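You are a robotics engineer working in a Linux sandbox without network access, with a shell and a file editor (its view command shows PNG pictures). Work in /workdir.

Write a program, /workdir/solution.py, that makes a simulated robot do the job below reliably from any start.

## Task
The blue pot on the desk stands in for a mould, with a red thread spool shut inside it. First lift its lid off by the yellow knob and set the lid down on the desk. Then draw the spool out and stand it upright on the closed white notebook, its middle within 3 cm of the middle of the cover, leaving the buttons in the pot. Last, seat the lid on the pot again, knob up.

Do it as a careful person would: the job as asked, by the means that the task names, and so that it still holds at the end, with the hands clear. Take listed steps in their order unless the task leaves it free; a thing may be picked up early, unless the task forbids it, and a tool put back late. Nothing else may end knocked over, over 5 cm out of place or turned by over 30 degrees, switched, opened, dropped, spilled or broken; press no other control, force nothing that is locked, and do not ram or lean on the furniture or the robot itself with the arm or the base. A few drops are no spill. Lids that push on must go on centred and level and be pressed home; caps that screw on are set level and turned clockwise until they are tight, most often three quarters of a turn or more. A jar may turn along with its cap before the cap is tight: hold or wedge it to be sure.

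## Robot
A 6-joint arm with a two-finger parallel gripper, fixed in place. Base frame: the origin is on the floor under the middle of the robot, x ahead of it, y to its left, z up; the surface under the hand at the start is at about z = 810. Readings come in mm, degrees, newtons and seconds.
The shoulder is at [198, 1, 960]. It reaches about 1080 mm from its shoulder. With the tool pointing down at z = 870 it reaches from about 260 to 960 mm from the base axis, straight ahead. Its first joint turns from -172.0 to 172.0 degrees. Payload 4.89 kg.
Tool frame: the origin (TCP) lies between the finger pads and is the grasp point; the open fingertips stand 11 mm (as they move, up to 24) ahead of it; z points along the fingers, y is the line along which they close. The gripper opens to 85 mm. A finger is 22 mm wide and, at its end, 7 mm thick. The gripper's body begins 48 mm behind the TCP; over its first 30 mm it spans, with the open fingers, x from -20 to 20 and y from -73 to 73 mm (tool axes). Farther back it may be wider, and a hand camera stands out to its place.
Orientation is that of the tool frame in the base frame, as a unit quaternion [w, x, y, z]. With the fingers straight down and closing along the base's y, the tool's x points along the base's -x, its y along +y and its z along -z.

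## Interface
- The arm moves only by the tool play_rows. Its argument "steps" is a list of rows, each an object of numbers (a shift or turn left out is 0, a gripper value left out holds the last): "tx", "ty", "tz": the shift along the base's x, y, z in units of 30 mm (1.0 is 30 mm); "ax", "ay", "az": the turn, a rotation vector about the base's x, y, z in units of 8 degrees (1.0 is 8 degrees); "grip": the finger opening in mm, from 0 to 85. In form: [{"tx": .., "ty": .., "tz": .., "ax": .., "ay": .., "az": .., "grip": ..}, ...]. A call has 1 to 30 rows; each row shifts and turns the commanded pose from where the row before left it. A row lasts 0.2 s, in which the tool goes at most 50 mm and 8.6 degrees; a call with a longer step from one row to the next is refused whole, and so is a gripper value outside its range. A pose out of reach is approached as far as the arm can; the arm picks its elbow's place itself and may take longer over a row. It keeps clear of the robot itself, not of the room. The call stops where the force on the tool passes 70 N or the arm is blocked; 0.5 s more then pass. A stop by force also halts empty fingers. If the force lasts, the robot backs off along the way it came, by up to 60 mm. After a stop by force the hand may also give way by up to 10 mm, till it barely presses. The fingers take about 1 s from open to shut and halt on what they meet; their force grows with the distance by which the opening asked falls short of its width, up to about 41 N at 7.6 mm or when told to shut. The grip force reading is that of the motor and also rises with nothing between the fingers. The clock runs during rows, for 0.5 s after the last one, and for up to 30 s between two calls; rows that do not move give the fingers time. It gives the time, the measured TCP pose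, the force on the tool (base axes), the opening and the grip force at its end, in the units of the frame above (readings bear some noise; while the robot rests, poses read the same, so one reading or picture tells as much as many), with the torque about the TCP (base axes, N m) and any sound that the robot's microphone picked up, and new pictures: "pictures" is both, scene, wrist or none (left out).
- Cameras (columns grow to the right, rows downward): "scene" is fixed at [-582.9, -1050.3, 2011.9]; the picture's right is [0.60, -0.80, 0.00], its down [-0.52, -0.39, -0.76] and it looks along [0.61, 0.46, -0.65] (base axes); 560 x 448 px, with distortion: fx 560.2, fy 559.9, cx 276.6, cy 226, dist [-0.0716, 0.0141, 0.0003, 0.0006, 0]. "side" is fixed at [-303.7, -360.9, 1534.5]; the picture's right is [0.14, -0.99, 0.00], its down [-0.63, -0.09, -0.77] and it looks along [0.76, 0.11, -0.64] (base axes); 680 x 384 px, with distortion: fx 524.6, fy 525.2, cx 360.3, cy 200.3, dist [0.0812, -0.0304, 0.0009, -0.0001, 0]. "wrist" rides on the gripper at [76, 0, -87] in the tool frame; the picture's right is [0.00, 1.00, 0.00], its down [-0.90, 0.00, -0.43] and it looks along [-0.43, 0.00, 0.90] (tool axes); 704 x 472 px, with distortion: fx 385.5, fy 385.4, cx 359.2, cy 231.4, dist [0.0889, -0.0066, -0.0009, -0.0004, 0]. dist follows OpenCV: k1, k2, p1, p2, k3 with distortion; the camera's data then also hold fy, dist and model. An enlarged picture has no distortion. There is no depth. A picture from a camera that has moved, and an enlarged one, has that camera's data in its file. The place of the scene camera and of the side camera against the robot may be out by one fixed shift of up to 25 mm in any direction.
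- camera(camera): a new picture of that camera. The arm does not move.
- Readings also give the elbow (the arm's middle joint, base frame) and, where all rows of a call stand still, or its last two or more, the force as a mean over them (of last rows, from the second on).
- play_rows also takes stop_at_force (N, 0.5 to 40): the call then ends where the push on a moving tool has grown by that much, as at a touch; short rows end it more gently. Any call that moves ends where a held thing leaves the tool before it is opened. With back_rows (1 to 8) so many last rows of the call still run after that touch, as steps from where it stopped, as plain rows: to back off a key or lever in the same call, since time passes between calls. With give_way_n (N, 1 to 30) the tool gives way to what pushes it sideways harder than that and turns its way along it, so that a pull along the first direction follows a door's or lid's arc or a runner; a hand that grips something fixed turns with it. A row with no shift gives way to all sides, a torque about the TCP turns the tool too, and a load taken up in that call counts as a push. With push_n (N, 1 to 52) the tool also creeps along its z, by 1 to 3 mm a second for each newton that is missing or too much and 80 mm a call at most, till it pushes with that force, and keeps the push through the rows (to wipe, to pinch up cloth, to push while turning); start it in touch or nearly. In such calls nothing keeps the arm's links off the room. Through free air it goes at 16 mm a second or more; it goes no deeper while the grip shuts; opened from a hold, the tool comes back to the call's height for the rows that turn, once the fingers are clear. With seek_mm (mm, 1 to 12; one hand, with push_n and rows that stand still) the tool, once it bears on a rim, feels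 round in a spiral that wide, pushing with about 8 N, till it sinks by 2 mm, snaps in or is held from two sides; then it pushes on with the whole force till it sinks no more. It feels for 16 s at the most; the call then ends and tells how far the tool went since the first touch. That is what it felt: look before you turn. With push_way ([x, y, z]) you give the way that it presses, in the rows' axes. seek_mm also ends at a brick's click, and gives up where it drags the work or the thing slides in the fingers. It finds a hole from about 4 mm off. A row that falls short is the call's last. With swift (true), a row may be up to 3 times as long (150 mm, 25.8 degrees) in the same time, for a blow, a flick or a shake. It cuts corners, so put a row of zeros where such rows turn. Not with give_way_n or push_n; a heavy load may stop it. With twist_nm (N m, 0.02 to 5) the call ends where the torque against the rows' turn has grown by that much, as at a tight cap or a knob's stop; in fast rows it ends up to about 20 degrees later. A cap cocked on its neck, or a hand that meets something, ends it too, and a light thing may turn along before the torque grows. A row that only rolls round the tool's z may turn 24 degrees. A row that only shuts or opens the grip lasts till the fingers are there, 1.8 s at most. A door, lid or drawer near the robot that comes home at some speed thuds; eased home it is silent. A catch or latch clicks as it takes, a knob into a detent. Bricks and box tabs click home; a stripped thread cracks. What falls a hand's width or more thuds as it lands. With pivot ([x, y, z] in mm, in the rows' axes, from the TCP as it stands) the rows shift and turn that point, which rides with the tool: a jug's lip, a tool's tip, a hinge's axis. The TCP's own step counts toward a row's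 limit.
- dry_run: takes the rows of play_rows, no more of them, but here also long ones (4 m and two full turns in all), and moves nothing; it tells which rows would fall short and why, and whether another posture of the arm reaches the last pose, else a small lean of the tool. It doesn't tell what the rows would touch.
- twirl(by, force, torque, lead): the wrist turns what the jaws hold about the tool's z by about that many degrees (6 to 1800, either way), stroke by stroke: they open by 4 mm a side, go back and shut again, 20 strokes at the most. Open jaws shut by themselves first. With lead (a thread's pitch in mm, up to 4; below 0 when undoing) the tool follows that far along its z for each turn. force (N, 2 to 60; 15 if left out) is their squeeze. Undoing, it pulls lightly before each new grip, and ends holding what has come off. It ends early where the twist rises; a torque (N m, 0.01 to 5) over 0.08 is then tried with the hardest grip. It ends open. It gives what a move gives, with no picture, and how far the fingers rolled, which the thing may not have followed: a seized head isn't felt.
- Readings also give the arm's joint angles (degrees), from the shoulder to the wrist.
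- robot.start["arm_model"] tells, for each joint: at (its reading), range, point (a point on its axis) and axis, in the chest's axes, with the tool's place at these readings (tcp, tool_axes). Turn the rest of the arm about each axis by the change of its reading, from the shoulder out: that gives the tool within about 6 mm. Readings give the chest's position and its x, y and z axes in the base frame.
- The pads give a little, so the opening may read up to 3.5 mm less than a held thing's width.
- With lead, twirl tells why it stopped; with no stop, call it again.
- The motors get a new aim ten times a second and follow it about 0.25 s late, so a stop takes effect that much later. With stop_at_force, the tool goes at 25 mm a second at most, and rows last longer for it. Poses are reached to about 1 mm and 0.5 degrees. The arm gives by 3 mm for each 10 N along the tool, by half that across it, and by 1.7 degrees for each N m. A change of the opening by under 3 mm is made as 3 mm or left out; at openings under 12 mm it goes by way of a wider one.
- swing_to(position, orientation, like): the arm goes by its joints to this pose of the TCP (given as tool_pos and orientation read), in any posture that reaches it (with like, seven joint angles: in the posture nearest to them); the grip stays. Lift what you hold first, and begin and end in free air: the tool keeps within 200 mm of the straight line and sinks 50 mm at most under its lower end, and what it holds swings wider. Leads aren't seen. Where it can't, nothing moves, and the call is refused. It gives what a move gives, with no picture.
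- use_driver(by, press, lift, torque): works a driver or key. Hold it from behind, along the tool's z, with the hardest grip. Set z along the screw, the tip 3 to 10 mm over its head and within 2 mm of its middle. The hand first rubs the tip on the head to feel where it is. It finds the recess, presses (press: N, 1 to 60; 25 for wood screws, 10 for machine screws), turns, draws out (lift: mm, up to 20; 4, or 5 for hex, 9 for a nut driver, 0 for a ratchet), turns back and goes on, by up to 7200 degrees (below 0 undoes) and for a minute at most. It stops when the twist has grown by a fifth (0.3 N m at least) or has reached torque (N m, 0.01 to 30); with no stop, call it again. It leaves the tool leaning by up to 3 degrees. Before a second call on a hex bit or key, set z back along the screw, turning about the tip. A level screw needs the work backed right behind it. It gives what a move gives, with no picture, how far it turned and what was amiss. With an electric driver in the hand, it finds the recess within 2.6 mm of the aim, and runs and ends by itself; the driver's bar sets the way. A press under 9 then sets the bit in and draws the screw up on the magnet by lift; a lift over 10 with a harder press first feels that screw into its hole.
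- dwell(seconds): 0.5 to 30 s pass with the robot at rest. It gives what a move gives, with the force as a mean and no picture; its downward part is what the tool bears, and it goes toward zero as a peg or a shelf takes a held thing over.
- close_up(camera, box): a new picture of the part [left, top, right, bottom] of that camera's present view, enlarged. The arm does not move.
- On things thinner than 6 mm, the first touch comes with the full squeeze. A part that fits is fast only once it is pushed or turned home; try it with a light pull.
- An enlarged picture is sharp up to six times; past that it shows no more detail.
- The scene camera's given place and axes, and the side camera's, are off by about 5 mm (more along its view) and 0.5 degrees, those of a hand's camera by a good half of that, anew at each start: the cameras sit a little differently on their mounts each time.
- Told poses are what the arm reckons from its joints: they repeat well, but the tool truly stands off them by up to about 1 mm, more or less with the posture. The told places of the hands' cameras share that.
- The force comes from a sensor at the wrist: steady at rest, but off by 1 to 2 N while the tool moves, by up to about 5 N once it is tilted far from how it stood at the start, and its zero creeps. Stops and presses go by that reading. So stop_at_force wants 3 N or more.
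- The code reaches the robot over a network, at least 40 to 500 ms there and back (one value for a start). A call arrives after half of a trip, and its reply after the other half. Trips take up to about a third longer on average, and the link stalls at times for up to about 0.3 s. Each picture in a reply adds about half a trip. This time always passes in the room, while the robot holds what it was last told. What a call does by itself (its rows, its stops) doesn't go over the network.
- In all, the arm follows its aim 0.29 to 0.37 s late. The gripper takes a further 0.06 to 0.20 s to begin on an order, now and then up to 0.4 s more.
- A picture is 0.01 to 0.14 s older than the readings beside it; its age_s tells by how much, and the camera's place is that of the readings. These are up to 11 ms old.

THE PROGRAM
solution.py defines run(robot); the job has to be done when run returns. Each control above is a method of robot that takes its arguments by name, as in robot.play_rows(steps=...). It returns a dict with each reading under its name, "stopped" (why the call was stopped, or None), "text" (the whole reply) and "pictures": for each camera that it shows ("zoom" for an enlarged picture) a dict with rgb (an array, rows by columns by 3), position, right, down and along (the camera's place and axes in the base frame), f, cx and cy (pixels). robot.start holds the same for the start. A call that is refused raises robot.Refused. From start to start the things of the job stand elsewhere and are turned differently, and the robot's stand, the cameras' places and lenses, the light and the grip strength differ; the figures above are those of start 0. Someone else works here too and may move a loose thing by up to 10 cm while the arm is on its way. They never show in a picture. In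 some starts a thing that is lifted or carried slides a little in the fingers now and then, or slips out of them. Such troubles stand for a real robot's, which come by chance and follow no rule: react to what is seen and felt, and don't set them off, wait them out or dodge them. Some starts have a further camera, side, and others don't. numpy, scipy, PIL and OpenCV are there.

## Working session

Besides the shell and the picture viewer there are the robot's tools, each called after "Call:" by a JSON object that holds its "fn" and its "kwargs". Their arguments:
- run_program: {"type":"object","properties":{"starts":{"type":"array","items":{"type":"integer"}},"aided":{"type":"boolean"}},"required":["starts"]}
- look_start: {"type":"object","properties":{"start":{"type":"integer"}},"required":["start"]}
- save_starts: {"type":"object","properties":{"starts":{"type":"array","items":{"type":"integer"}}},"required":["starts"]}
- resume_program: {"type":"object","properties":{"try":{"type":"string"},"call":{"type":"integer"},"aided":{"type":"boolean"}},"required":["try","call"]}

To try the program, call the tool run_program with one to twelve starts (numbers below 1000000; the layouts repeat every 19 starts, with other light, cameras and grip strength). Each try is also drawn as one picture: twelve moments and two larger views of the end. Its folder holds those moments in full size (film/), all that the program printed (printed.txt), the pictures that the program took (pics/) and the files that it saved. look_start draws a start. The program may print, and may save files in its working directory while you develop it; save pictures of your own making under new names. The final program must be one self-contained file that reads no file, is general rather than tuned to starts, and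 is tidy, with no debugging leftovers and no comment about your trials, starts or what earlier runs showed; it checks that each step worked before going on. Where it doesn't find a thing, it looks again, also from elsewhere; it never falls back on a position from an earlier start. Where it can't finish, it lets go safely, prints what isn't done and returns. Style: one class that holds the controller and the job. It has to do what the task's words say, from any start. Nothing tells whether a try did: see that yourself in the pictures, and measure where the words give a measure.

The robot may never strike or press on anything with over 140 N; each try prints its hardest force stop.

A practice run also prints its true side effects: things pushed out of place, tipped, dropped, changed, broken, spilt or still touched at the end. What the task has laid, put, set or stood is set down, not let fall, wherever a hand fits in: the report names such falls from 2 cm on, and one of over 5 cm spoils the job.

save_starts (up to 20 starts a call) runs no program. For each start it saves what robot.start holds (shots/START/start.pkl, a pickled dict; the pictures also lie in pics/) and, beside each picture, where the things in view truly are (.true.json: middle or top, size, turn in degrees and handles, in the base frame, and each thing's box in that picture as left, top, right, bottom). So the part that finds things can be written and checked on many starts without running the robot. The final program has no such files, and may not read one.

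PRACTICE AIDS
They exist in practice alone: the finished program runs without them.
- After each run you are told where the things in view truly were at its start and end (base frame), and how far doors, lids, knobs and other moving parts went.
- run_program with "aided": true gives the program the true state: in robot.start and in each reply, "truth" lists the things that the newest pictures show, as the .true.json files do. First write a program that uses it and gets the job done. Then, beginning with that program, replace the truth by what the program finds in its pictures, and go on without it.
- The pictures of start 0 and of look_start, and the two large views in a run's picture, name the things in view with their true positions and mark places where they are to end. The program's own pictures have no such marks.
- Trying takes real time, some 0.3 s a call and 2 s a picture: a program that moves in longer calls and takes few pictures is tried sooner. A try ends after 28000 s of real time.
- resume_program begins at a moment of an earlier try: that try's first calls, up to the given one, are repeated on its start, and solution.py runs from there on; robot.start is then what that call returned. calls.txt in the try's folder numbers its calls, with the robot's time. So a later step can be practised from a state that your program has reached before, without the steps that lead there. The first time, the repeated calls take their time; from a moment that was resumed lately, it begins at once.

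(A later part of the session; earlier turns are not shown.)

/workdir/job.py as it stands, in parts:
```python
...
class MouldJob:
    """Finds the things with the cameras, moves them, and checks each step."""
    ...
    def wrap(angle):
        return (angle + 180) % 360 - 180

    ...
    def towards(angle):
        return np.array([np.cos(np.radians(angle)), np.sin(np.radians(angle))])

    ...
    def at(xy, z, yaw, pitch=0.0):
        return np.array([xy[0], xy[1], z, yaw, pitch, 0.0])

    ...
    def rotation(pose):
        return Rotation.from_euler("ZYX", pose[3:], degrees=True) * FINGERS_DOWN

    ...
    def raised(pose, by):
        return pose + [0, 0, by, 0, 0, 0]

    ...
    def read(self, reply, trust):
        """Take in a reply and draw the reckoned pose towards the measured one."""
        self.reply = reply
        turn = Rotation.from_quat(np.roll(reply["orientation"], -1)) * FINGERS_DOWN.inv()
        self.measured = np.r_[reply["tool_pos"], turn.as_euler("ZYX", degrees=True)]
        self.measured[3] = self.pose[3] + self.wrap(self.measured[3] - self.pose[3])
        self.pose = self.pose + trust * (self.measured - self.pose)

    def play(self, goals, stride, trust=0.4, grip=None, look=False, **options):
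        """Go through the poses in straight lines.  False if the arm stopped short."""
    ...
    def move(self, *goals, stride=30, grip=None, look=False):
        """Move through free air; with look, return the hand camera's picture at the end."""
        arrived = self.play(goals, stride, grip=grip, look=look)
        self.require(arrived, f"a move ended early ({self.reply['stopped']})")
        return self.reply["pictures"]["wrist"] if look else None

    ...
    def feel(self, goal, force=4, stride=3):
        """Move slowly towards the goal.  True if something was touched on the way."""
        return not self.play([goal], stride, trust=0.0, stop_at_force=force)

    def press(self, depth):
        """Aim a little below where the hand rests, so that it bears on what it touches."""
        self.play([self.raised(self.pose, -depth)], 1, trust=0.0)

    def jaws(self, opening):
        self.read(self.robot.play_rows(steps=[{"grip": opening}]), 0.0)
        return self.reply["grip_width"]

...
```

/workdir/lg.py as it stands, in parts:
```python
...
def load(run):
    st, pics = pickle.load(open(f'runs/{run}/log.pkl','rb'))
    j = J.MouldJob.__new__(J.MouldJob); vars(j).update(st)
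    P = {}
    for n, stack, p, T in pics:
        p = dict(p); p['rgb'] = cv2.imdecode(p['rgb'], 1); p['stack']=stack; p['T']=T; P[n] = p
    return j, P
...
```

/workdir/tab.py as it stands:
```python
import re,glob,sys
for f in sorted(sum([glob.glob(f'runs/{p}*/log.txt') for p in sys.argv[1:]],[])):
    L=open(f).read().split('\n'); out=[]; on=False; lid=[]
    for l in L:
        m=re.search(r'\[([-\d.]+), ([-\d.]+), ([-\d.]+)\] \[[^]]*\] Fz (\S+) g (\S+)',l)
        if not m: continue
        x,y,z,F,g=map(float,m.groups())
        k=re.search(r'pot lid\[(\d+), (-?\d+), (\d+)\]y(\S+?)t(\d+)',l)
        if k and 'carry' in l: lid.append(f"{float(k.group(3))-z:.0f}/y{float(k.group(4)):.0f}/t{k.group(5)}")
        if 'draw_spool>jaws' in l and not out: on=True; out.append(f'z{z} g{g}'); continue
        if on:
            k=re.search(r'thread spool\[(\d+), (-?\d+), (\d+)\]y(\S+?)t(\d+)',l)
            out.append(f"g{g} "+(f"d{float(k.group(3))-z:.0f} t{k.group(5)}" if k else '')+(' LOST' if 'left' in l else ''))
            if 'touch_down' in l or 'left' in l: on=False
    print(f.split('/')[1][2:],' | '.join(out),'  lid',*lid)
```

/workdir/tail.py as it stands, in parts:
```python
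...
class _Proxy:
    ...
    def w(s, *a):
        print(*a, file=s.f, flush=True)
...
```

Call:
{"fn": "run_program", "kwargs": {"starts": [20,24,26,6], "aided": true}}

```text
start 20: the program ran to its end; ended at 160 s after 72 calls; force stops 0; side effects: none; picture: runs/013_start20/film.png
truly, at the start (base frame, mm): pot lid middle [409.0, -426.0, 960.0], turned -135.0 degrees; wall desk top top [583.0, -159.0, 810.0], turned -135.0 degrees; notebook middle [360.0, -315.0, 819.0], turned -67.0 degrees; pot middle [409.0, -426.0, 875.0], turned -135.0 degrees; swab box lid middle [419.0, -115.0, 837.0], turned -147.0 degrees; lip balm middle [511.0, -180.0, 817.0], turned -147.0 degrees; swab box middle [419.0, -115.0, 822.0], turned -147.0 degrees; mid-length used cotton swab middle [631.0, 19.0, 812.0], turned -19.0 degrees; short used cotton swab middle [610.0, 76.0, 812.0], turned -116.0 degrees; water bottle middle [470.0, -407.0, 1491.0], turned -75.0 degrees; notebook cover middle [361.0, -317.0, 828.0], turned to -0.0 degrees (shut 0.0, open 170.0); short used cotton swab middle [703.0, 62.0, 812.0], turned -107.0 degrees; remote power key middle [303.0, -246.0, 829.0], slid to -0.0 (shut 0.0, open 2.0); phone charger middle [799.0, -15.0, 825.0], turned -141.0 degrees; remote control middle [296.0, -250.0, 819.0], turned -60.0 degrees; remote plus key middle [290.0, -266.0, 829.0], slid to -0.0 (shut 0.0, open 2.0)
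truly, at the end (base frame, mm): pot lid middle [410.0, -425.0, 960.0], turned -132.0 degrees; wall desk top top [583.0, -159.0, 810.0], turned -135.0 degrees; thread spool middle [361.0, -314.0, 850.0], turned -132.0 degrees; notebook middle [360.0, -315.0, 819.0], turned -67.0 degrees; pot middle [409.0, -426.0, 875.0], turned -135.0 degrees; crumpled tissue middle [248.0, -468.0, 957.0], turned -125.0 degrees; crumpled tissue middle [272.0, -492.0, 904.0], turned -131.0 degrees; crumpled tissue middle [279.0, -535.0, 945.0], turned -161.0 degrees; remote plus key middle [290.0, -266.0, 829.0], slid to -0.0 (shut 0.0, open 2.0); notebook cover middle [361.0, -317.0, 828.0], turned to -0.0 degrees (shut 0.0, open 170.0); remote minus key middle [279.0, -248.0, 829.0], slid to -0.0 (shut 0.0, open 2.0); remote power key middle [303.0, -246.0, 829.0], slid to -0.0 (shut 0.0, open 2.0); remote control middle [296.0, -250.0, 819.0], turned -60.0 degrees; desk bin middle [261.0, -498.0, 882.0], turned -127.0 degrees; crumpled tissue middle [261.0, -497.0, 847.0], turned -135.0 degrees; swab box lid middle [419.0, -115.0, 837.0], turned -147.0 degrees
truly, parts that move: notebook cover turns from 0 (shut) to 170 (open) degrees: -0 at the start, -0 to -0 on the way, -0 at the end; remote power key slides from 0 (shut) to 2 (open) mm: -0 at the start, -0 to -0 on the way, -0 at the end; remote plus key slides from 0 (shut) to 2 (open) mm: -0 at the start, -0 to -0 on the way, -0 at the end; remote minus key slides from 0 (shut) to 2 (open) mm: -0 at the start, -0 to -0 on the way, -0 at the end; right desk drawer slides from 0 (shut) to 290 (open) mm: 0 at the start, 0 to 0 on the way, 0 at the end; left desk drawer slides from 0 (shut) to 290 (open) mm: 0 at the start,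 0 to 0 on the way, 0 at the end
Done: the spool stands on the notebook and the lid is seated.

start 24: the program ran to its end; ended at 145 s after 71 calls; force stops 0; side effects: none; picture: runs/013_start24/film.png
truly, at the start (base frame, mm): pot lid middle [515.0, -390.0, 960.0], turned -135.0 degrees; wall desk top top [689.0, -124.0, 810.0], turned -135.0 degrees; notebook middle [467.0, -279.0, 819.0], turned -67.0 degrees; pot middle [515.0, -390.0, 875.0], turned -135.0 degrees; crumpled tissue middle [354.0, -432.0, 957.0], turned -125.0 degrees; remote plus key middle [396.0, -230.0, 829.0], slid to -0.0 (shut 0.0, open 2.0); remote power key middle [409.0, -211.0, 829.0], slid to -0.0 (shut 0.0, open 2.0); remote minus key middle [385.0, -212.0, 829.0], slid to -0.0 (shut 0.0, open 2.0); crumpled tissue middle [385.0, -499.0, 945.0], turned -161.0 degrees; crumpled tissue middle [378.0, -457.0, 904.0], turned -131.0 degrees; notebook cover middle [468.0, -282.0, 828.0], turned to -0.0 degrees (shut 0.0, open 170.0); remote control middle [402.0, -215.0, 819.0], turned -60.0 degrees; desk bin middle [367.0, -463.0, 882.0], turned -127.0 degrees; water bottle middle [576.0, -372.0, 1491.0], turned -75.0 degrees; swab box lid middle [525.0, -80.0, 837.0], turned -147.0 degrees; crumpled tissue middle [367.0, -461.0, 847.0], turned -135.0 degrees
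truly, at the end (base frame, mm): pot lid middle [514.0, -389.0, 960.0], turned -139.0 degrees; wall desk top top [689.0, -124.0, 810.0], turned -135.0 degrees; thread spool middle [467.0, -281.0, 850.0], turned -140.0 degrees; notebook middle [467.0, -279.0, 819.0], turned -67.0 degrees; pot middle [515.0, -390.0, 875.0], turned -135.0 degrees; crumpled tissue middle [354.0, -432.0, 957.0], turned -125.0 degrees; crumpled tissue middle [378.0, -457.0, 904.0], turned -131.0 degrees; crumpled tissue middle [385.0, -499.0, 945.0], turned -161.0 degrees; notebook cover middle [468.0, -282.0, 828.0], turned to -0.0 degrees (shut 0.0, open 170.0); remote plus key middle [396.0, -230.0, 829.0], slid to -0.0 (shut 0.0, open 2.0); remote minus key middle [385.0, -212.0, 829.0], slid to -0.0 (shut 0.0, open 2.0); remote power key middle [409.0, -211.0, 829.0], slid to -0.0 (shut 0.0, open 2.0); desk bin middle [367.0, -463.0, 882.0], turned -127.0 degrees; remote control middle [402.0, -215.0, 819.0], turned -60.0 degrees; crumpled tissue middle [367.0, -461.0, 847.0], turned -135.0 degrees; swab box lid middle [525.0, -80.0, 837.0], turned -147.0 degrees
truly, parts that move: remote plus key slides from 0 (shut) to 2 (open) mm: -0 at the start, -0 to -0 on the way, -0 at the end; remote power key slides from 0 (shut) to 2 (open) mm: -0 at the start, -0 to -0 on the way, -0 at the end; remote minus key slides from 0 (shut) to 2 (open) mm: -0 at the start, -0 to -0 on the way, -0 at the end; notebook cover turns from 0 (shut) to 170 (open) degrees: -0 at the start, -0 to -0 on the way, -0 at the end; right desk drawer slides from 0 (shut) to 290 (open) mm: 0 at the start, 0 to 0 on the way, 0 at the end; light switch turns from -5 (shut) to 5 (open) degrees: 5 at the start, 5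 to 5 on the way, 5 at the end; left desk drawer slides from 0 (shut) to 290 (open) mm: 0 at the start, 0 to 0 on the way, 0 at the end
Done: the spool stands on the notebook and the lid is seated.

start 26: the program ran to its end; ended at 219 s after 113 calls; force stops 0; side effects: none; picture: runs/013_start26/film.png
truly, at the start (base frame, mm): pot lid middle [409.0, -426.0, 960.0], turned -135.0 degrees; wall desk top top [583.0, -159.0, 810.0], turned -135.0 degrees; notebook middle [360.0, -315.0, 819.0], turned -67.0 degrees; pot middle [409.0, -426.0, 875.0], turned -135.0 degrees; crumpled tissue middle [248.0, -468.0, 957.0], turned -125.0 degrees; crumpled tissue middle [279.0, -535.0, 945.0], turned -161.0 degrees; crumpled tissue middle [272.0, -493.0, 904.0], turned -131.0 degrees; desk bin middle [261.0, -499.0, 882.0], turned -127.0 degrees; crumpled tissue middle [261.0, -497.0, 847.0], turned -135.0 degrees; notebook cover middle [361.0, -317.0, 828.0], turned to -0.0 degrees (shut 0.0, open 170.0); remote plus key middle [290.0, -266.0, 829.0], slid to -0.0 (shut 0.0, open 2.0); remote minus key middle [279.0, -248.0, 829.0], slid to -0.0 (shut 0.0, open 2.0); remote power key middle [302.0, -246.0, 829.0], slid to -0.0 (shut 0.0, open 2.0)
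truly, at the end (base frame, mm): pot lid middle [409.0, -426.0, 960.0], turned -135.0 degrees; wall desk top top [583.0, -159.0, 810.0], turned -135.0 degrees; thread spool middle [360.0, -316.0, 850.0], turned -132.0 degrees; notebook middle [360.0, -315.0, 819.0], turned -67.0 degrees; pot middle [410.0, -426.0, 875.0], turned -136.0 degrees; crumpled tissue middle [248.0, -468.0, 957.0], turned -125.0 degrees; crumpled tissue middle [272.0, -493.0, 904.0], turned -131.0 degrees; crumpled tissue middle [279.0, -535.0, 945.0], turned -161.0 degrees; remote plus key middle [290.0, -266.0, 829.0], slid to -0.0 (shut 0.0, open 2.0); notebook cover middle [361.0, -317.0, 828.0], turned to -0.0 degrees (shut 0.0, open 170.0); remote minus key middle [279.0, -248.0, 829.0], slid to -0.0 (shut 0.0, open 2.0); remote power key middle [302.0, -246.0, 829.0], slid to -0.0 (shut 0.0, open 2.0); desk bin middle [261.0, -499.0, 882.0], turned -127.0 degrees; remote control middle [296.0, -250.0, 819.0], turned -60.0 degrees; swab box lid middle [419.0, -115.0, 837.0], turned -147.0 degrees; right desk drawer middle [325.0, -302.0, 707.0], slid to 0.0 (shut 0.0, open 290.0)
truly, parts that move: notebook cover turns from 0 (shut) to 170 (open) degrees: -0 at the start, -0 to -0 on the way, -0 at the end; remote plus key slides from 0 (shut) to 2 (open) mm: -0 at the start, -0 to -0 on the way, -0 at the end; remote minus key slides from 0 (shut) to 2 (open) mm: -0 at the start, -0 to -0 on the way, -0 at the end; remote power key slides from 0 (shut) to 2 (open) mm: -0 at the start, -0 to -0 on the way, -0 at the end; right desk drawer slides from 0 (shut) to 290 (open) mm: 0 at the start, 0 to 0 on the way, 0 at the end; light switch turns from -5 (shut) to 5 (open) degrees: 5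 at the start, 5 to 5 on the way, 5 at the end; left desk drawer slides from 0 (shut) to 290 (open) mm: 0 at the start, 0 to 0 on the way, 0 at the end
stand spool: a move ended early (stopped in row 3: the held thing left the tool; the commanded pose is now the measured one)
stand spool: a move ended early (stopped in row 3: the held thing left the tool; the commanded pose is now the measured one)
Done: the spool stands on the notebook and the lid is seated.

start 6: the program ran to its end; ended at 148 s after 71 calls; force stops 0; side effects: none; picture: runs/013_start6/film.png
truly, at the start (base frame, mm): pot lid middle [444.0, -390.0, 960.0], turned -135.0 degrees; wall desk top top [619.0, -124.0, 810.0], turned -135.0 degrees; notebook middle [396.0, -279.0, 819.0], turned -67.0 degrees; pot middle [444.0, -390.0, 875.0], turned -135.0 degrees; crumpled tissue middle [284.0, -432.0, 957.0], turned -125.0 degrees; crumpled tissue middle [314.0, -499.0, 945.0], turned -161.0 degrees; crumpled tissue middle [307.0, -457.0, 904.0], turned -131.0 degrees; water bottle middle [505.0, -372.0, 1491.0], turned -75.0 degrees; desk bin middle [296.0, -463.0, 882.0], turned -127.0 degrees; notebook cover middle [397.0, -282.0, 828.0], turned to -0.0 degrees (shut 0.0, open 170.0); remote plus key middle [325.0, -230.0, 829.0], slid to -0.0 (shut 0.0, open 2.0); remote power key middle [338.0, -211.0, 829.0], slid to -0.0 (shut 0.0, open 2.0); remote minus key middle [314.0, -212.0, 829.0], slid to -0.0 (shut 0.0, open 2.0); remote control middle [331.0, -215.0, 819.0], turned -60.0 degrees; crumpled tissue middle [297.0, -461.0, 847.0], turned -135.0 degrees; swab box lid middle [455.0, -80.0, 837.0], turned -147.0 degrees
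truly, at the end (base frame, mm): pot lid middle [444.0, -390.0, 960.0], turned -137.0 degrees; wall desk top top [619.0, -124.0, 810.0], turned -135.0 degrees; thread spool middle [396.0, -280.0, 850.0], turned -141.0 degrees; notebook middle [396.0, -279.0, 819.0], turned -67.0 degrees; pot middle [444.0, -390.0, 875.0], turned -135.0 degrees; crumpled tissue middle [284.0, -432.0, 957.0], turned -125.0 degrees; crumpled tissue middle [307.0, -457.0, 904.0], turned -131.0 degrees; crumpled tissue middle [314.0, -499.0, 945.0], turned -161.0 degrees; remote plus key middle [325.0, -230.0, 829.0], slid to -0.0 (shut 0.0, open 2.0); notebook cover middle [397.0, -282.0, 828.0], turned to -0.0 degrees (shut 0.0, open 170.0); remote minus key middle [314.0, -212.0, 829.0], slid to -0.0 (shut 0.0, open 2.0); remote power key middle [338.0, -211.0, 829.0], slid to -0.0 (shut 0.0, open 2.0); desk bin middle [296.0, -463.0, 882.0], turned -127.0 degrees; remote control middle [331.0, -215.0, 819.0], turned -60.0 degrees; swab box lid middle [455.0, -80.0, 837.0], turned -147.0 degrees; right desk drawer middle [360.0, -266.0, 707.0], slid to 0.0 (shut 0.0, open 290.0)
truly, parts that move: notebook cover turns from 0 (shut) to 170 (open) degrees: -0 at the start, -0 to -0 on the way, -0 at the end; remote plus key slides from 0 (shut) to 2 (open) mm: -0 at the start, -0 to -0 on the way, -0 at the end; remote power key slides from 0 (shut) to 2 (open) mm: -0 at the start, -0 to -0 on the way, -0 at the end; remote minus key slides from 0 (shut) to 2 (open) mm: -0 at the start, -0 to -0 on the way, -0 at the end; right desk drawer slides from 0 (shut) to 290 (open) mm: 0 at the start, 0 to 0 on the way, 0 at the end; left desk drawer slides from 0 (shut) to 290 (open) mm: 0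 at the start, 0 to 0 on the way, 0 at the end
Done: the spool stands on the notebook and the lid is seated.
```

```bash
cd /workdir; python3 tab.py 013; awk '/spool_top_in/{f=1} f' runs/013_start26/log.txt | cut -c1-200 | grep -vE "deepest_yaw( \[|>feel)|let_go|notebook_in|circle_in|lid_in" | head -42; grep -A1 "draw_spool>jaws" runs/013_start20/log.txt | cut -c1-200
```

```text
3_start20 z876.2 g27.6 | g27.6 d-38 t1 | g27.6 d-36 t0   lid -29/y-132/t2 -30/y-132/t0
3_start24 z877.6 g28.1 | g28.1 d-40 t1 | g28.1 d-41 t1   lid -29/y-135/t0 -28/y-139/t0
3_start26 z878.0 g27.3 | g26.2  LOST   lid -29/y-135/t1 -28/y-135/t0
3_start6 z877.8 g27.9 | g27.9 d-40 t1 | g27.9 d-40 t0   lid -29/y-135/t0 -30/y-137/t0
   .. spool_top_in [ 408.8 -425.4]
28 t63 g>stand_spool>draw_spool [407.9, -425.8, 980.4] [-105, 0] Fz 0.2 g 33.6 
29 t67 stand_spool>draw_spool>feel [408.6, -426.2, 890.3] [-105, 0] Fz 0.3 g 33.6 
   .. deepest_yaw -109.5 878.3
39 t82 g>stand_spool>draw_spool [408.3, -426.2, 886.1] [-110, 0] Fz -0.4 g 33.6 
40 t83 g>stand_spool>draw_spool [408.4, -426.0, 880.2] [-109, 0] Fz 0.6 g 33.6 
41 t84 stand_spool>draw_spool>press [408.6, -426.2, 878.8] [-109, 0] Fz 2.9 g 33.6 
42 t86 stand_spool>draw_spool>jaws [408.8, -426.1, 878.0] [-109, 0] Fz 2.4 g 27.3 
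43 t88 g>stand_spool>draw_spool [408.7, -426.4, 958.9] [-109, 0] Fz -0.8 g 26.2 stopped in row 3: the held thing left th
   !! stand_spool RuntimeError('a move ended early (stopped in row 3: the held thing left the tool; the commanded pose is now the measured one)')
46 t94 stand_spool>view>travel [361.4, -315.3, 1044.5] [-45, 0] Fz 0.0 g 85.0 
47 t96 find_open_pot>view>travel [408.5, -426.7, 1045.0] [-45, 0] Fz -0.4 g 85.0 
48 t100 stand_spool>draw_spool>travel [408.8, -426.1, 980.4] [-105, 0] Fz 0.3 g 33.9 
   .. spool_top_in [ 409.3 -424.9]
49 t101 g>stand_spool>draw_spool [408.8, -426.1, 980.4] [-105, 0] Fz 0.3 g 33.9 
50 t106 stand_spool>draw_spool>feel [408.8, -426.1, 889.7] [-105, 0] Fz 0.4 g 33.9 
   .. deepest_yaw -109.7 878.4
60 t120 g>stand_spool>draw_spool [408.8, -424.9, 886.1] [-110, 0] Fz -0.3 g 33.9 
61 t122 g>stand_spool>draw_spool [409.1, -425.4, 880.7] [-110, 0] Fz 0.2 g 33.9 
62 t123 stand_spool>draw_spool>press [408.9, -425.9, 878.8] [-110, 0] Fz 2.2 g 33.9 
63 t125 stand_spool>draw_spool>jaws [409.0, -425.5, 877.8] [-110, 0] Fz -0.2 g 27.3 
64 t126 g>stand_spool>draw_spool [409.1, -425.6, 928.7] [-110, 0] Fz -0.5 g 25.9 stopped in row 3: the held thing left th
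   !! stand_spool RuntimeError('a move ended early (stopped in row 3: the held thing left the tool; the commanded pose is now the measured one)')
67 t132 stand_spool>view>travel [359.8, -314.8, 1045.0] [-45, 0] Fz -0.4 g 85.0 
68 t135 find_open_pot>view>travel [408.9, -426.0, 1045.1] [-45, 0] Fz -0.4 g 85.0 
69 t139 stand_spool>draw_spool>travel [409.4, -425.0, 979.7] [-105, 0] Fz 0.1 g 33.9 
   .. spool_top_in [ 409.3 -424.3]
70 t140 g>stand_spool>draw_spool [409.4, -425.1, 980.0] [-105, 0] Fz 0.1 g 33.9 
71 t144 stand_spool>draw_spool>feel [409.4, -425.3, 891.3] [-105, 0] Fz 0.0 g 33.9 
   .. deepest_yaw -109.7 878.4
81 t159 g>stand_spool>draw_spool [409.7, -425.6, 886.3] [-110, 0] Fz -0.8 g 33.9 
82 t160 g>stand_spool>draw_spool [409.7, -425.2, 880.4] [-110, 0] Fz 0.4 g 33.9 
83 t162 stand_spool>draw_spool>press [409.6, -425.4, 878.8] [-110, 0] Fz 4.1 g 33.9 
84 t163 stand_spool>draw_spool>jaws [409.5, -425.3, 877.9] [-110, 0] Fz 0.7 g 27.6 
85 t166 g>stand_spool>draw_spool [360.7, -315.6, 904.0] [-105, 0] Fz 0.2 g 27.6  thread spool[360, -316, 862]y-132.0t0
86 t0 stand_spool>put_on_notebook>look None  Fz 0 g None 
87 t168 put_on_notebook>touch_down>feel [360.6, -315.6, 892.6] [-105, 0] Fz 1.6 g 27.6 stopped in row 6: the force on the tool  thread spool[360, -316, 850]y-132.0t0
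88 t169 put_on_notebook>release>jaws [360.6, -315.5, 892.6] [-105, 0] Fz 0.6 g 43.8 
89 t171 stand_spool>put_on_notebook>release [360.6, -315.3, 937.3] [-105, 0] Fz -0.3 g 43.8 
90 t174 locate_spool>view>travel [311.3, -266.8, 1044.6] [-45, 0] Fz 0.3 g 85.0 
91 t177 locate_spool>view>travel [384.3, -249.3, 1044.8] [-110, 0] Fz 0.0 g 85.0 
92 t182 locate_spool>view>travel [294.2, -339.6, 1044.8] [20, 0] Fz -0.1 g 85.0 
43 t97 stand_spool>draw_spool>jaws [407.9, -425.3, 876.2] [-110, 0] Fz 0.3 g 27.6 
44 t100 g>stand_spool>draw_spool [359.8, -312.6, 904.1] [-105, 0] Fz -0.2 g 27.6  thread spool[361, -313, 866]y-131.0t1
```

```bash
cd /workdir; cat > exp_head.py <<'E'

def _restore(job, run):
    st, _ = _pickle.load(open(f'/workdir/runs/{run}/log.pkl', 'rb'))
    for k in ('mount','lid_radius','pot','lid','book','parking','desk_colour','facing','wall','cells','heights','bare','things'):
        setattr(job, k, st[k])
    job.pose[3] = job.wrap(job.pose[3]); job.measured[3] = job.pose[3]
def _T(job, name):
    for t in job.reply.get('truth') or []:
        if t['name'] == name: return t
def _say(job, *a):
    with np.printoptions(precision=1, suppress=True, linewidth=200):
        job.robot.w('#', *a)
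def _rest(job):
    job.read(job.robot.play_rows(steps=[{}, {}, {}]), 0.0)
    return job.reply['ft_force']
E
cat > e1.py <<'E'
def _main(job):
    _restore(job, '012_start26')
    job.pot = np.array([409.8, -423.1])
    for opening in (34, 30, 20, 0):
        job.move(job.at(job.pot, 900, -32.5), grip=opening); job.jaws(opening)
        f0 = np.array(_rest(job))
        job.feel(job.at(job.pot, 860, -32.5), force=3, stride=1)
        out = []
        for d in (2, 2, 2, 2, 3):
            job.press(d); f = np.array(_rest(job)) - f0
            out.append(f'z{job.measured[2]:.1f} F{f[2]:.0f} g{job.reply["grip_width"]}')
            if f[2] > 28: break
        job.move(job.at(job.pot, 900, -32.5), stride=5, look=True)
        _say(job, opening, *out, 'pot', (_T(job, 'pot') or {}).get('centre'))
E
cat job.py tail.py exp_head.py e1.py > solution.py
```

```text
(no output)
```

Call:
{"fn": "resume_program", "kwargs": {"try": "012_start26", "call": 48, "aided": true}}

```text
start 26: the program crashed; ended at 119 s after 15 calls; force stops 0; side effects: thread red tipped; thread red was dropped, not set down; picture: runs/014_start26/film.png
truly, at the start (base frame, mm): pot lid middle [409.0, -426.0, 960.0], turned -135.0 degrees; wall desk top top [583.0, -159.0, 810.0], turned -135.0 degrees; notebook middle [360.0, -315.0, 819.0], turned -67.0 degrees; pot middle [409.0, -426.0, 875.0], turned -135.0 degrees; crumpled tissue middle [248.0, -468.0, 957.0], turned -125.0 degrees; crumpled tissue middle [279.0, -535.0, 945.0], turned -161.0 degrees; crumpled tissue middle [272.0, -493.0, 904.0], turned -131.0 degrees; desk bin middle [261.0, -499.0, 882.0], turned -127.0 degrees; crumpled tissue middle [261.0, -497.0, 847.0], turned -135.0 degrees; notebook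 cover middle [361.0, -317.0, 828.0], turned to -0.0 degrees (shut 0.0, open 170.0); remote plus key middle [290.0, -266.0, 829.0], slid to -0.0 (shut 0.0, open 2.0); remote minus key middle [279.0, -248.0, 829.0], slid to -0.0 (shut 0.0, open 2.0); remote power key middle [302.0, -246.0, 829.0], slid to -0.0 (shut 0.0, open 2.0)
truly, at the end (base frame, mm): pot lid middle [581.0, -309.0, 835.0], turned -135.0 degrees; wall desk top top [583.0, -159.0, 810.0], turned -135.0 degrees; thread spool middle [405.0, -441.0, 828.0], turned 152.0 degrees; notebook middle [360.0, -315.0, 819.0], turned -67.0 degrees; pot middle [409.0, -423.0, 875.0], turned -135.0 degrees; spare button middle [389.0, -430.0, 816.0], turned -123.0 degrees; spare button middle [425.0, -405.0, 816.0], turned -95.0 degrees; spare button middle [427.0, -441.0, 816.0], turned -115.0 degrees; spare button middle [389.0, -405.0, 816.0], turned -78.0 degrees; notebook cover middle [361.0, -317.0, 828.0], turned to -0.0 degrees (shut 0.0, open 170.0); crumpled tissue middle [272.0, -493.0, 904.0], turned -131.0 degrees; desk bin middle [261.0, -499.0, 882.0], turned -127.0 degrees; crumpled tissue middle [248.0, -468.0, 957.0], turned -125.0 degrees; crumpled tissue middle [279.0, -535.0, 945.0], turned -161.0 degrees; remote power key middle [302.0, -246.0, 829.0], slid to -0.0 (shut 0.0, open 2.0); remote control middle [296.0, -250.0, 819.0], turned -60.0 degrees
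truly, parts that move: notebook cover turns from 0 (shut) to 170 (open) degrees: -0 at the start, -0 to -0 on the way, -0 at the end; remote plus key slides from 0 (shut) to 2 (open) mm: -0 at the start, -0 to -0 on the way, -0 at the end; remote minus key slides from 0 (shut) to 2 (open) mm: -0 at the start, -0 to -0 on the way, -0 at the end; remote power key slides from 0 (shut) to 2 (open) mm: -0 at the start, -0 to -0 on the way, -0 at the end; right desk drawer slides from 0 (shut) to 290 (open) mm: 0 at the start, 0 to 0 on the way, 0 at the end; light switch turns from -5 (shut) to 5 (open) degrees: 5 at the start, 5 to 5 on the way, 5 at the end; left desk drawer slides from 0 (shut) to 290 (open) mm: 0 at the start, 0 to 0 on the way, 0 at the end
Traceback (most recent call last):
  File "solution.py", line 1143, in run
    try: _main(job)
         ~~~~~^^^^^
  File "solution.py", line 1175, in _main
    job.move(job.at(job.pot, 900, -32.5), stride=5, look=True)
    ~~~~~~~~^^^^^^^^^^^^^^^^^^^^^^^^^^^^^^^^^^^^^^^^^^^^^^^^^^
  File "solution.py", line 145, in move
    self.require(arrived, f"a move ended early ({self.reply['stopped']})")
    ~~~~~~~~~~~~^^^^^^^^^^^^^^^^^^^^^^^^^^^^^^^^^^^^^^^^^^^^^^^^^^^^^^^^^^
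  File "solution.py", line 104, in require
    raise RuntimeError(trouble)
RuntimeError: a move ended early (None)
```

```bash
cd /workdir; grep '^#' $(ls -d runs/* | tail -1)/log.txt
```

```text
(no output)
```

```bash
cd /workdir; cut -c1-200 runs/014_start26/log.txt
```

```text
1 t97 _main [410.0, -423.9, 900.0] [-33, 0] Fz 0.3 g 33.9  thread spool[405, -442, 828]y152.0t90 notebook[360, -315, 819]y-67.0t0 pot[410, -424, 875]y-135.0t0
2 t98 _main>jaws [409.9, -423.8, 900.0] [-33, 0] Fz 0.4 g 33.9 
3 t99 _main>_rest [409.9, -423.8, 900.0] [-33, 0] Fz 0.4 g 33.9 
4 t105 _main>feel [410.0, -423.7, 878.8] [-33, 0] Fz 0.6 g 33.9 stopped in row 24: the force on the tool
5 t106 _main>press [410.1, -423.8, 878.7] [-33, 0] Fz 5.2 g 33.9 
6 t107 _main>_rest [410.1, -423.8, 878.7] [-33, 0] Fz 5.2 g 33.9 
7 t108 _main>press [410.2, -423.9, 878.6] [-33, 0] Fz 9.3 g 33.9 
8 t110 _main>_rest [410.2, -423.9, 878.6] [-33, 0] Fz 9.6 g 33.9 
9 t111 _main>press [410.4, -424.1, 878.5] [-33, 0] Fz 14.3 g 33.9 
10 t112 _main>_rest [410.5, -424.2, 878.5] [-33, 0] Fz 14.1 g 33.9 
11 t113 _main>press [410.6, -424.1, 878.4] [-33, 0] Fz 18.6 g 33.9 
12 t114 _main>_rest [410.6, -424.2, 878.4] [-33, 0] Fz 18.7 g 33.9 
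13 t116 _main>press [410.5, -424.3, 878.4] [-33, 0] Fz 23.2 g 33.9 
14 t117 _main>_rest [410.5, -424.4, 878.3] [-33, 0] Fz 26.5 g 33.9 
15 t119 _main [409.0, -422.4, 891.9] [-33, 0] Fz -0.5 g 33.9 
```

```bash
cd /workdir; cat > e1.py <<'E'
def _main(job):
    _restore(job, '012_start26')
    job.pot = np.array([409.8, -423.6]); yaw = -32.5
    def probe(pose, opening):
        job.move(pose, grip=opening, stride=10); job.jaws(opening)
        job.feel(job.raised(pose, 855 - pose[2]), force=3, stride=1.5)
        job.press(2); f = np.array(_rest(job)); m = job.measured.copy()
        job.move(job.raised(job.pose, 8), stride=5); job.move(job.raised(job.pose, 905 - job.pose[2]), stride=10, look=True)
        t = _T(job, 'pot')
        side = (m[:2] - job.pot) @ job.towards(yaw + 90)
        _say(job, opening, 'roll', round(m[5], 1), 'side', round(side, 1), 'z', m[2], 'F', f, 'pot', t and (t['centre'], t['tilt']))
    for opening in (30, 20, 0):
        probe(job.at(job.pot, 895, yaw), opening)
    for roll, side in ((4, 10), (4, 13), (8, 15), (8, 18), (12, 20), (12, 23)):
        pose = job.at(job.pot + side * job.towards(yaw + 90), 895, yaw); pose[5] = roll
        probe(pose, 34)
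E
cat job.py tail.py exp_head.py e1.py > solution.py; python3 -c "
from job import *
print(MouldJob.rotation(np.array([0,0,0,0,0,10.])).apply([0,0,1]))"
```

```text
[ 0.          0.17364818 -0.98480775]
```

Call:
{"fn": "resume_program", "kwargs": {"try": "012_start26", "call": 48, "aided": true}}

```text
start 26: the program ran to its end; ended at 185 s after 63 calls; force stops 0; side effects: thread red tipped; thread red was dropped, not set down; picture: runs/015_start26/film.png
truly, at the start (base frame, mm): pot lid middle [409.0, -426.0, 960.0], turned -135.0 degrees; wall desk top top [583.0, -159.0, 810.0], turned -135.0 degrees; notebook middle [360.0, -315.0, 819.0], turned -67.0 degrees; pot middle [409.0, -426.0, 875.0], turned -135.0 degrees; crumpled tissue middle [248.0, -468.0, 957.0], turned -125.0 degrees; crumpled tissue middle [279.0, -535.0, 945.0], turned -161.0 degrees; crumpled tissue middle [272.0, -493.0, 904.0], turned -131.0 degrees; desk bin middle [261.0, -499.0, 882.0], turned -127.0 degrees; crumpled tissue middle [261.0, -497.0, 847.0], turned -135.0 degrees; notebook cover middle [361.0, -317.0, 828.0], turned to -0.0 degrees (shut 0.0, open 170.0); remote plus key middle [290.0, -266.0, 829.0], slid to -0.0 (shut 0.0, open 2.0); remote minus key middle [279.0, -248.0, 829.0], slid to -0.0 (shut 0.0, open 2.0); remote power key middle [302.0, -246.0, 829.0], slid to -0.0 (shut 0.0, open 2.0)
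truly, at the end (base frame, mm): pot lid middle [581.0, -309.0, 835.0], turned -135.0 degrees; wall desk top top [583.0, -159.0, 810.0], turned -135.0 degrees; thread spool middle [407.0, -435.0, 828.0], turned 151.0 degrees; notebook middle [360.0, -315.0, 819.0], turned -67.0 degrees; pot middle [413.0, -416.0, 875.0], turned -135.0 degrees; spare button middle [428.0, -400.0, 816.0], turned -96.0 degrees; spare button middle [392.0, -399.0, 816.0], turned -79.0 degrees; spare button middle [430.0, -435.0, 816.0], turned -115.0 degrees; spare button middle [392.0, -424.0, 816.0], turned -124.0 degrees; notebook cover middle [361.0, -317.0, 828.0], turned to -0.0 degrees (shut 0.0, open 170.0); crumpled tissue middle [272.0, -493.0, 904.0], turned -131.0 degrees; crumpled tissue middle [248.0, -468.0, 957.0], turned -125.0 degrees; desk bin middle [261.0, -499.0, 882.0], turned -127.0 degrees; crumpled tissue middle [279.0, -535.0, 945.0], turned -161.0 degrees; remote power key middle [302.0, -246.0, 829.0], slid to -0.0 (shut 0.0, open 2.0); remote control middle [296.0, -250.0, 819.0], turned -60.0 degrees
truly, parts that move: notebook cover turns from 0 (shut) to 170 (open) degrees: -0 at the start, -0 to -0 on the way, -0 at the end; remote plus key slides from 0 (shut) to 2 (open) mm: -0 at the start, -0 to -0 on the way, -0 at the end; remote minus key slides from 0 (shut) to 2 (open) mm: -0 at the start, -0 to -0 on the way, -0 at the end; remote power key slides from 0 (shut) to 2 (open) mm: -0 at the start, -0 to -0 on the way, -0 at the end
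```

```bash
cd /workdir; grep '^#' $(ls -d runs/* | tail -1)/log.txt
```

```text
# 30 roll -0.1 side -0.6 z 877.4 F [-0.4  0.9  4.5] pot ([410.0, -424.0, 875.0], 0)
# 20 roll 0.3 side -0.3 z 876.5 F [-0.7  0.5  4.8] pot ([409.0, -424.0, 875.0], 0)
# 0 roll 0.1 side 0.1 z 873.3 F [-1.5  0.1  4.8] pot ([409.0, -423.0, 875.0], 0)
# 34 roll 4.2 side 9.9 z 891.5 F [-0.7  0.7  4.5] pot ([409.0, -423.0, 875.0], 0)
# 34 roll 4.1 side 12.1 z 880.5 F [-0.8 -0.7  3.5] pot ([412.0, -418.0, 875.0], 0)
# 34 roll 7.7 side 15.2 z 882.3 F [0.  1.  4.4] pot ([411.0, -419.0, 875.0], 0)
# 34 roll 7.5 side 17.6 z 881.9 F [-0.7  1.2  3.9] pot ([413.0, -416.0, 875.0], 0)
# 34 roll 11.8 side 19.5 z 886.0 F [-0.3  1.5  4.2] pot ([411.0, -419.0, 875.0], 0)
# 34 roll 12.0 side 22.6 z 886.2 F [-0.4  1.3  4.9] pot ([413.0, -416.0, 875.0], 0)
```

```bash
cd /workdir; grep -n "press" runs/012_start22/log.txt | head -1 | cut -c1-120; cat > e2.py <<'E'
def _main(job):
    _restore(job, '012_start22')
    job.move(job.raised(job.pose, 3), stride=2, look=True)
    base = job.pose.copy(); base[2] = 877.8
    for target in (26, 22, 0):
        for h in (0.5, 2, 3, 4):
            job.jaws(32)
            job.move(job.raised(base, h), stride=2)
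            job.read(job.robot.play_rows(steps=[{'grip': target}, {}, {}]), 0.0)
            g, F, z0 = job.reply['grip_width'], job.reply['gripper_force'], job.measured[2]
            t0 = _T(job, 'thread spool')
            ok = job.play([job.raised(job.pose, 3)], 3)
            t = _T(job, 'thread spool'); g1 = job.reply['grip_width']; z1 = job.measured[2]
            _say(job, target, h, 'z', z0, 'g', g, 'F', F, t0['centre'][2], '->', ok, round(z1 - z0, 1), g1, t['centre'], t['tilt'])
            if ok: job.move(job.raised(job.pose, -3), stride=2)
            if not ok or g1 < 26.6: job.jaws(32); job.move(job.raised(job.pose, 3)); break
E
cat job.py tail.py exp_head.py e2.py > solution.py
```

```text
53:41 t84 stand_spool>draw_spool>press [444.1, -390.2, 878.6] [-58, 0] Fz 3.7 g 34.4 
```

Call:
{"fn": "resume_program", "kwargs": {"try": "012_start22", "call": 40, "aided": true}}

```text
start 22: the program ran to its end; ended at 117 s after 27 calls; force stops 0; side effects: blue pot is still touched; picture: runs/016_start22/film.png
truly, at the start (base frame, mm): pot lid middle [444.0, -390.0, 960.0], turned -135.0 degrees; wall desk top top [619.0, -124.0, 810.0], turned -135.0 degrees; notebook middle [396.0, -279.0, 819.0], turned -67.0 degrees; pot middle [444.0, -390.0, 875.0], turned -135.0 degrees; crumpled tissue middle [284.0, -432.0, 957.0], turned -125.0 degrees; crumpled tissue middle [314.0, -499.0, 945.0], turned -161.0 degrees; crumpled tissue middle [307.0, -457.0, 904.0], turned -131.0 degrees; desk bin middle [296.0, -463.0, 882.0], turned -127.0 degrees; crumpled tissue middle [297.0, -461.0, 847.0], turned -135.0 degrees
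truly, at the end (base frame, mm): pot lid middle [616.0, -274.0, 835.0], turned -135.0 degrees; wall desk top top [619.0, -124.0, 810.0], turned -135.0 degrees; thread spool middle [449.0, -391.0, 835.0], turned -140.0 degrees; notebook middle [396.0, -279.0, 819.0], turned -67.0 degrees; pot middle [443.0, -391.0, 875.0], turned -135.0 degrees; spare button middle [426.0, -408.0, 816.0], turned -135.0 degrees; spare button middle [462.0, -370.0, 816.0], turned -95.0 degrees; notebook cover middle [397.0, -282.0, 828.0], turned to -0.0 degrees (shut 0.0, open 170.0); crumpled tissue middle [307.0, -457.0, 904.0], turned -131.0 degrees; desk bin middle [296.0, -463.0, 882.0], turned -127.0 degrees; crumpled tissue middle [297.0, -461.0, 847.0], turned -135.0 degrees; crumpled tissue middle [284.0, -432.0, 957.0], turned -125.0 degrees; crumpled tissue middle [314.0, -499.0, 945.0], turned -161.0 degrees; remote control middle [331.0, -215.0, 819.0], turned -60.0 degrees; right desk drawer middle [360.0, -266.0, 707.0], slid to 0.0 (shut 0.0, open 290.0); lip balm middle [546.0, -144.0, 817.0], turned -147.0 degrees
truly, parts that move: notebook cover turns from 0 (shut) to 170 (open) degrees: -0 at the start, -0 to -0 on the way, -0 at the end; remote plus key slides from 0 (shut) to 2 (open) mm: -0 at the start, -0 to -0 on the way, -0 at the end; remote power key slides from 0 (shut) to 2 (open) mm: -0 at the start, -0 to -0 on the way, -0 at the end; remote minus key slides from 0 (shut) to 2 (open) mm: -0 at the start, -0 to -0 on the way, -0 at the end; right desk drawer slides from 0 (shut) to 290 (open) mm: 0 at the start, 0 to 0 on the way, 0 at the end; left desk drawer slides from 0 (shut) to 290 (open) mm: 0 at the start, 0 to 0 on the way, 0 at the end
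```

```bash
cd /workdir; f=$(ls -d runs/* | tail -1)/log.txt; head -2 $f | cut -c1-150; grep '^#' $f
```

```text
1 t84 _main [443.9, -389.8, 883.5] [-58, 0] Fz 0.4 g 34.4  thread spool[444, -390, 838]y-135.0t1 notebook[396, -279, 819]y-67.0t0 pot[444, -390, 875]y
2 t86 _main>jaws [444.0, -390.8, 883.6] [-58, 0] Fz 0.8 g 31.2 
# 26 0.5 z 878.4 g 27.6 F 17.2 838.0 -> True 3.0 27.6 [444.0, -390.0, 841.0] 1
# 26 2 z 879.5 g 26.0 F 0.1 835.0 -> True 2.9 26.0 [445.0, -391.0, 835.0] 0
# 22 0.5 z 880.7 g 22.0 F 0.0 836.0 -> True 2.9 22.0 [445.0, -392.0, 835.0] 0
# 0 0.5 z 884.2 g 0.0 F 17.1 838.0 -> True 0.3 0.0 [441.0, -395.0, 838.0] 14
```

```bash
cd /workdir; cat > e1.py <<'E'
def _main(job):
    _restore(job, '012_start26')
    job.pot = np.array([409.8, -423.6])
    job.move(job.at(job.pot, 888, -40), grip=31, stride=15); job.jaws(31)
    def probe(yaw, pitch=0):
        pose = job.at(job.pot, 885, yaw, pitch); pose[:2] -= 62 * np.sin(np.radians(pitch)) * job.towards(yaw)
        job.move(pose, stride=5)
        job.feel(job.raised(pose, -14), force=3, stride=1); z0 = job.measured[2]
        job.press(2); m = job.measured.copy(); F = job.reply['ft_force'][2]
        job.move(job.raised(job.pose, 885 - job.pose[2]), stride=5)
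        return f'{m[3]:.1f}/{m[4]:.0f}: {z0:.1f} {m[2]:.1f} F{F:.0f};'
    _say(job, job.reply['grip_width'], *[probe(y) for y in (-44, -40, -37, -35, -33.5, -32, -30.5, -29, -27, -24)])
    _say(job, *[probe(-32.5, p) for p in (-5, 5)])
    job.move(job.raised(job.pose, 30), look=True); _say(job, _T(job, 'pot'))
E
cat job.py tail.py exp_head.py e1.py > solution.py
```

```text
(no output)
```

Call:
{"fn": "resume_program", "kwargs": {"try": "012_start26", "call": 48, "aided": true}}

```text
start 26: the program ran to its end; ended at 168 s after 51 calls; force stops 0; side effects: thread red tipped; thread red was dropped, not set down; picture: runs/017_start26/film.png
truly, at the start (base frame, mm): pot lid middle [409.0, -426.0, 960.0], turned -135.0 degrees; wall desk top top [583.0, -159.0, 810.0], turned -135.0 degrees; notebook middle [360.0, -315.0, 819.0], turned -67.0 degrees; pot middle [409.0, -426.0, 875.0], turned -135.0 degrees; crumpled tissue middle [248.0, -468.0, 957.0], turned -125.0 degrees; crumpled tissue middle [279.0, -535.0, 945.0], turned -161.0 degrees; crumpled tissue middle [272.0, -493.0, 904.0], turned -131.0 degrees; desk bin middle [261.0, -499.0, 882.0], turned -127.0 degrees; crumpled tissue middle [261.0, -497.0, 847.0], turned -135.0 degrees; notebook cover middle [361.0, -317.0, 828.0], turned to -0.0 degrees (shut 0.0, open 170.0); remote plus key middle [290.0, -266.0, 829.0], slid to -0.0 (shut 0.0, open 2.0); remote minus key middle [279.0, -248.0, 829.0], slid to -0.0 (shut 0.0, open 2.0); remote power key middle [302.0, -246.0, 829.0], slid to -0.0 (shut 0.0, open 2.0)
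truly, at the end (base frame, mm): pot lid middle [581.0, -309.0, 835.0], turned -135.0 degrees; wall desk top top [583.0, -159.0, 810.0], turned -135.0 degrees; thread spool middle [405.0, -442.0, 828.0], turned 152.0 degrees; notebook middle [360.0, -315.0, 819.0], turned -67.0 degrees; pot middle [410.0, -424.0, 875.0], turned -135.0 degrees; spare button middle [390.0, -431.0, 816.0], turned -123.0 degrees; spare button middle [390.0, -406.0, 816.0], turned -78.0 degrees; spare button middle [425.0, -407.0, 816.0], turned -95.0 degrees; spare button middle [428.0, -442.0, 816.0], turned -115.0 degrees; notebook cover middle [361.0, -317.0, 828.0], turned to -0.0 degrees (shut 0.0, open 170.0); crumpled tissue middle [272.0, -493.0, 904.0], turned -131.0 degrees; crumpled tissue middle [248.0, -468.0, 957.0], turned -125.0 degrees; desk bin middle [261.0, -499.0, 882.0], turned -127.0 degrees; crumpled tissue middle [279.0, -535.0, 945.0], turned -161.0 degrees; remote power key middle [302.0, -246.0, 829.0], slid to -0.0 (shut 0.0, open 2.0); remote control middle [296.0, -250.0, 819.0], turned -60.0 degrees
truly, parts that move: notebook cover turns from 0 (shut) to 170 (open) degrees: -0 at the start, -0 to -0 on the way, -0 at the end; remote plus key slides from 0 (shut) to 2 (open) mm: -0 at the start, -0 to -0 on the way, -0 at the end; remote minus key slides from 0 (shut) to 2 (open) mm: -0 at the start, -0 to -0 on the way, -0 at the end; remote power key slides from 0 (shut) to 2 (open) mm: -0 at the start, -0 to -0 on the way, -0 at the end
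```

```bash
cd /workdir; f=$(ls -d runs/* | tail -1)/log.txt; grep '^#' $f
```

```text
# 30.8 -44.0/-0: 880.2 880.0 F4; -40.1/-0: 879.9 879.8 F4; -37.1/-0: 879.2 879.1 F5; -35.2/0: 878.4 878.4 F5; -33.1/-0: 878.0 877.9 F5; -32.2/0: 877.4 877.1 F5; -30.6/0: 878.3 878.2 F5; -29.1/-1: 878.6 878.6 F5; -27.0/0: 879.1 879.0 F5; -23.9/-0: 880.0 879.9 F5;
# -32.7/-5: 878.7 878.7 F5; -32.2/5: 878.3 878.2 F4;
# {'name': 'pot', 'centre': [410.0, -424.0, 875.0], 'size': [136.0, 133.0, 131.0], 'yaw': -135.0, 'tilt': 0, 'foot_top_z': [810.0, 941.0]}
```

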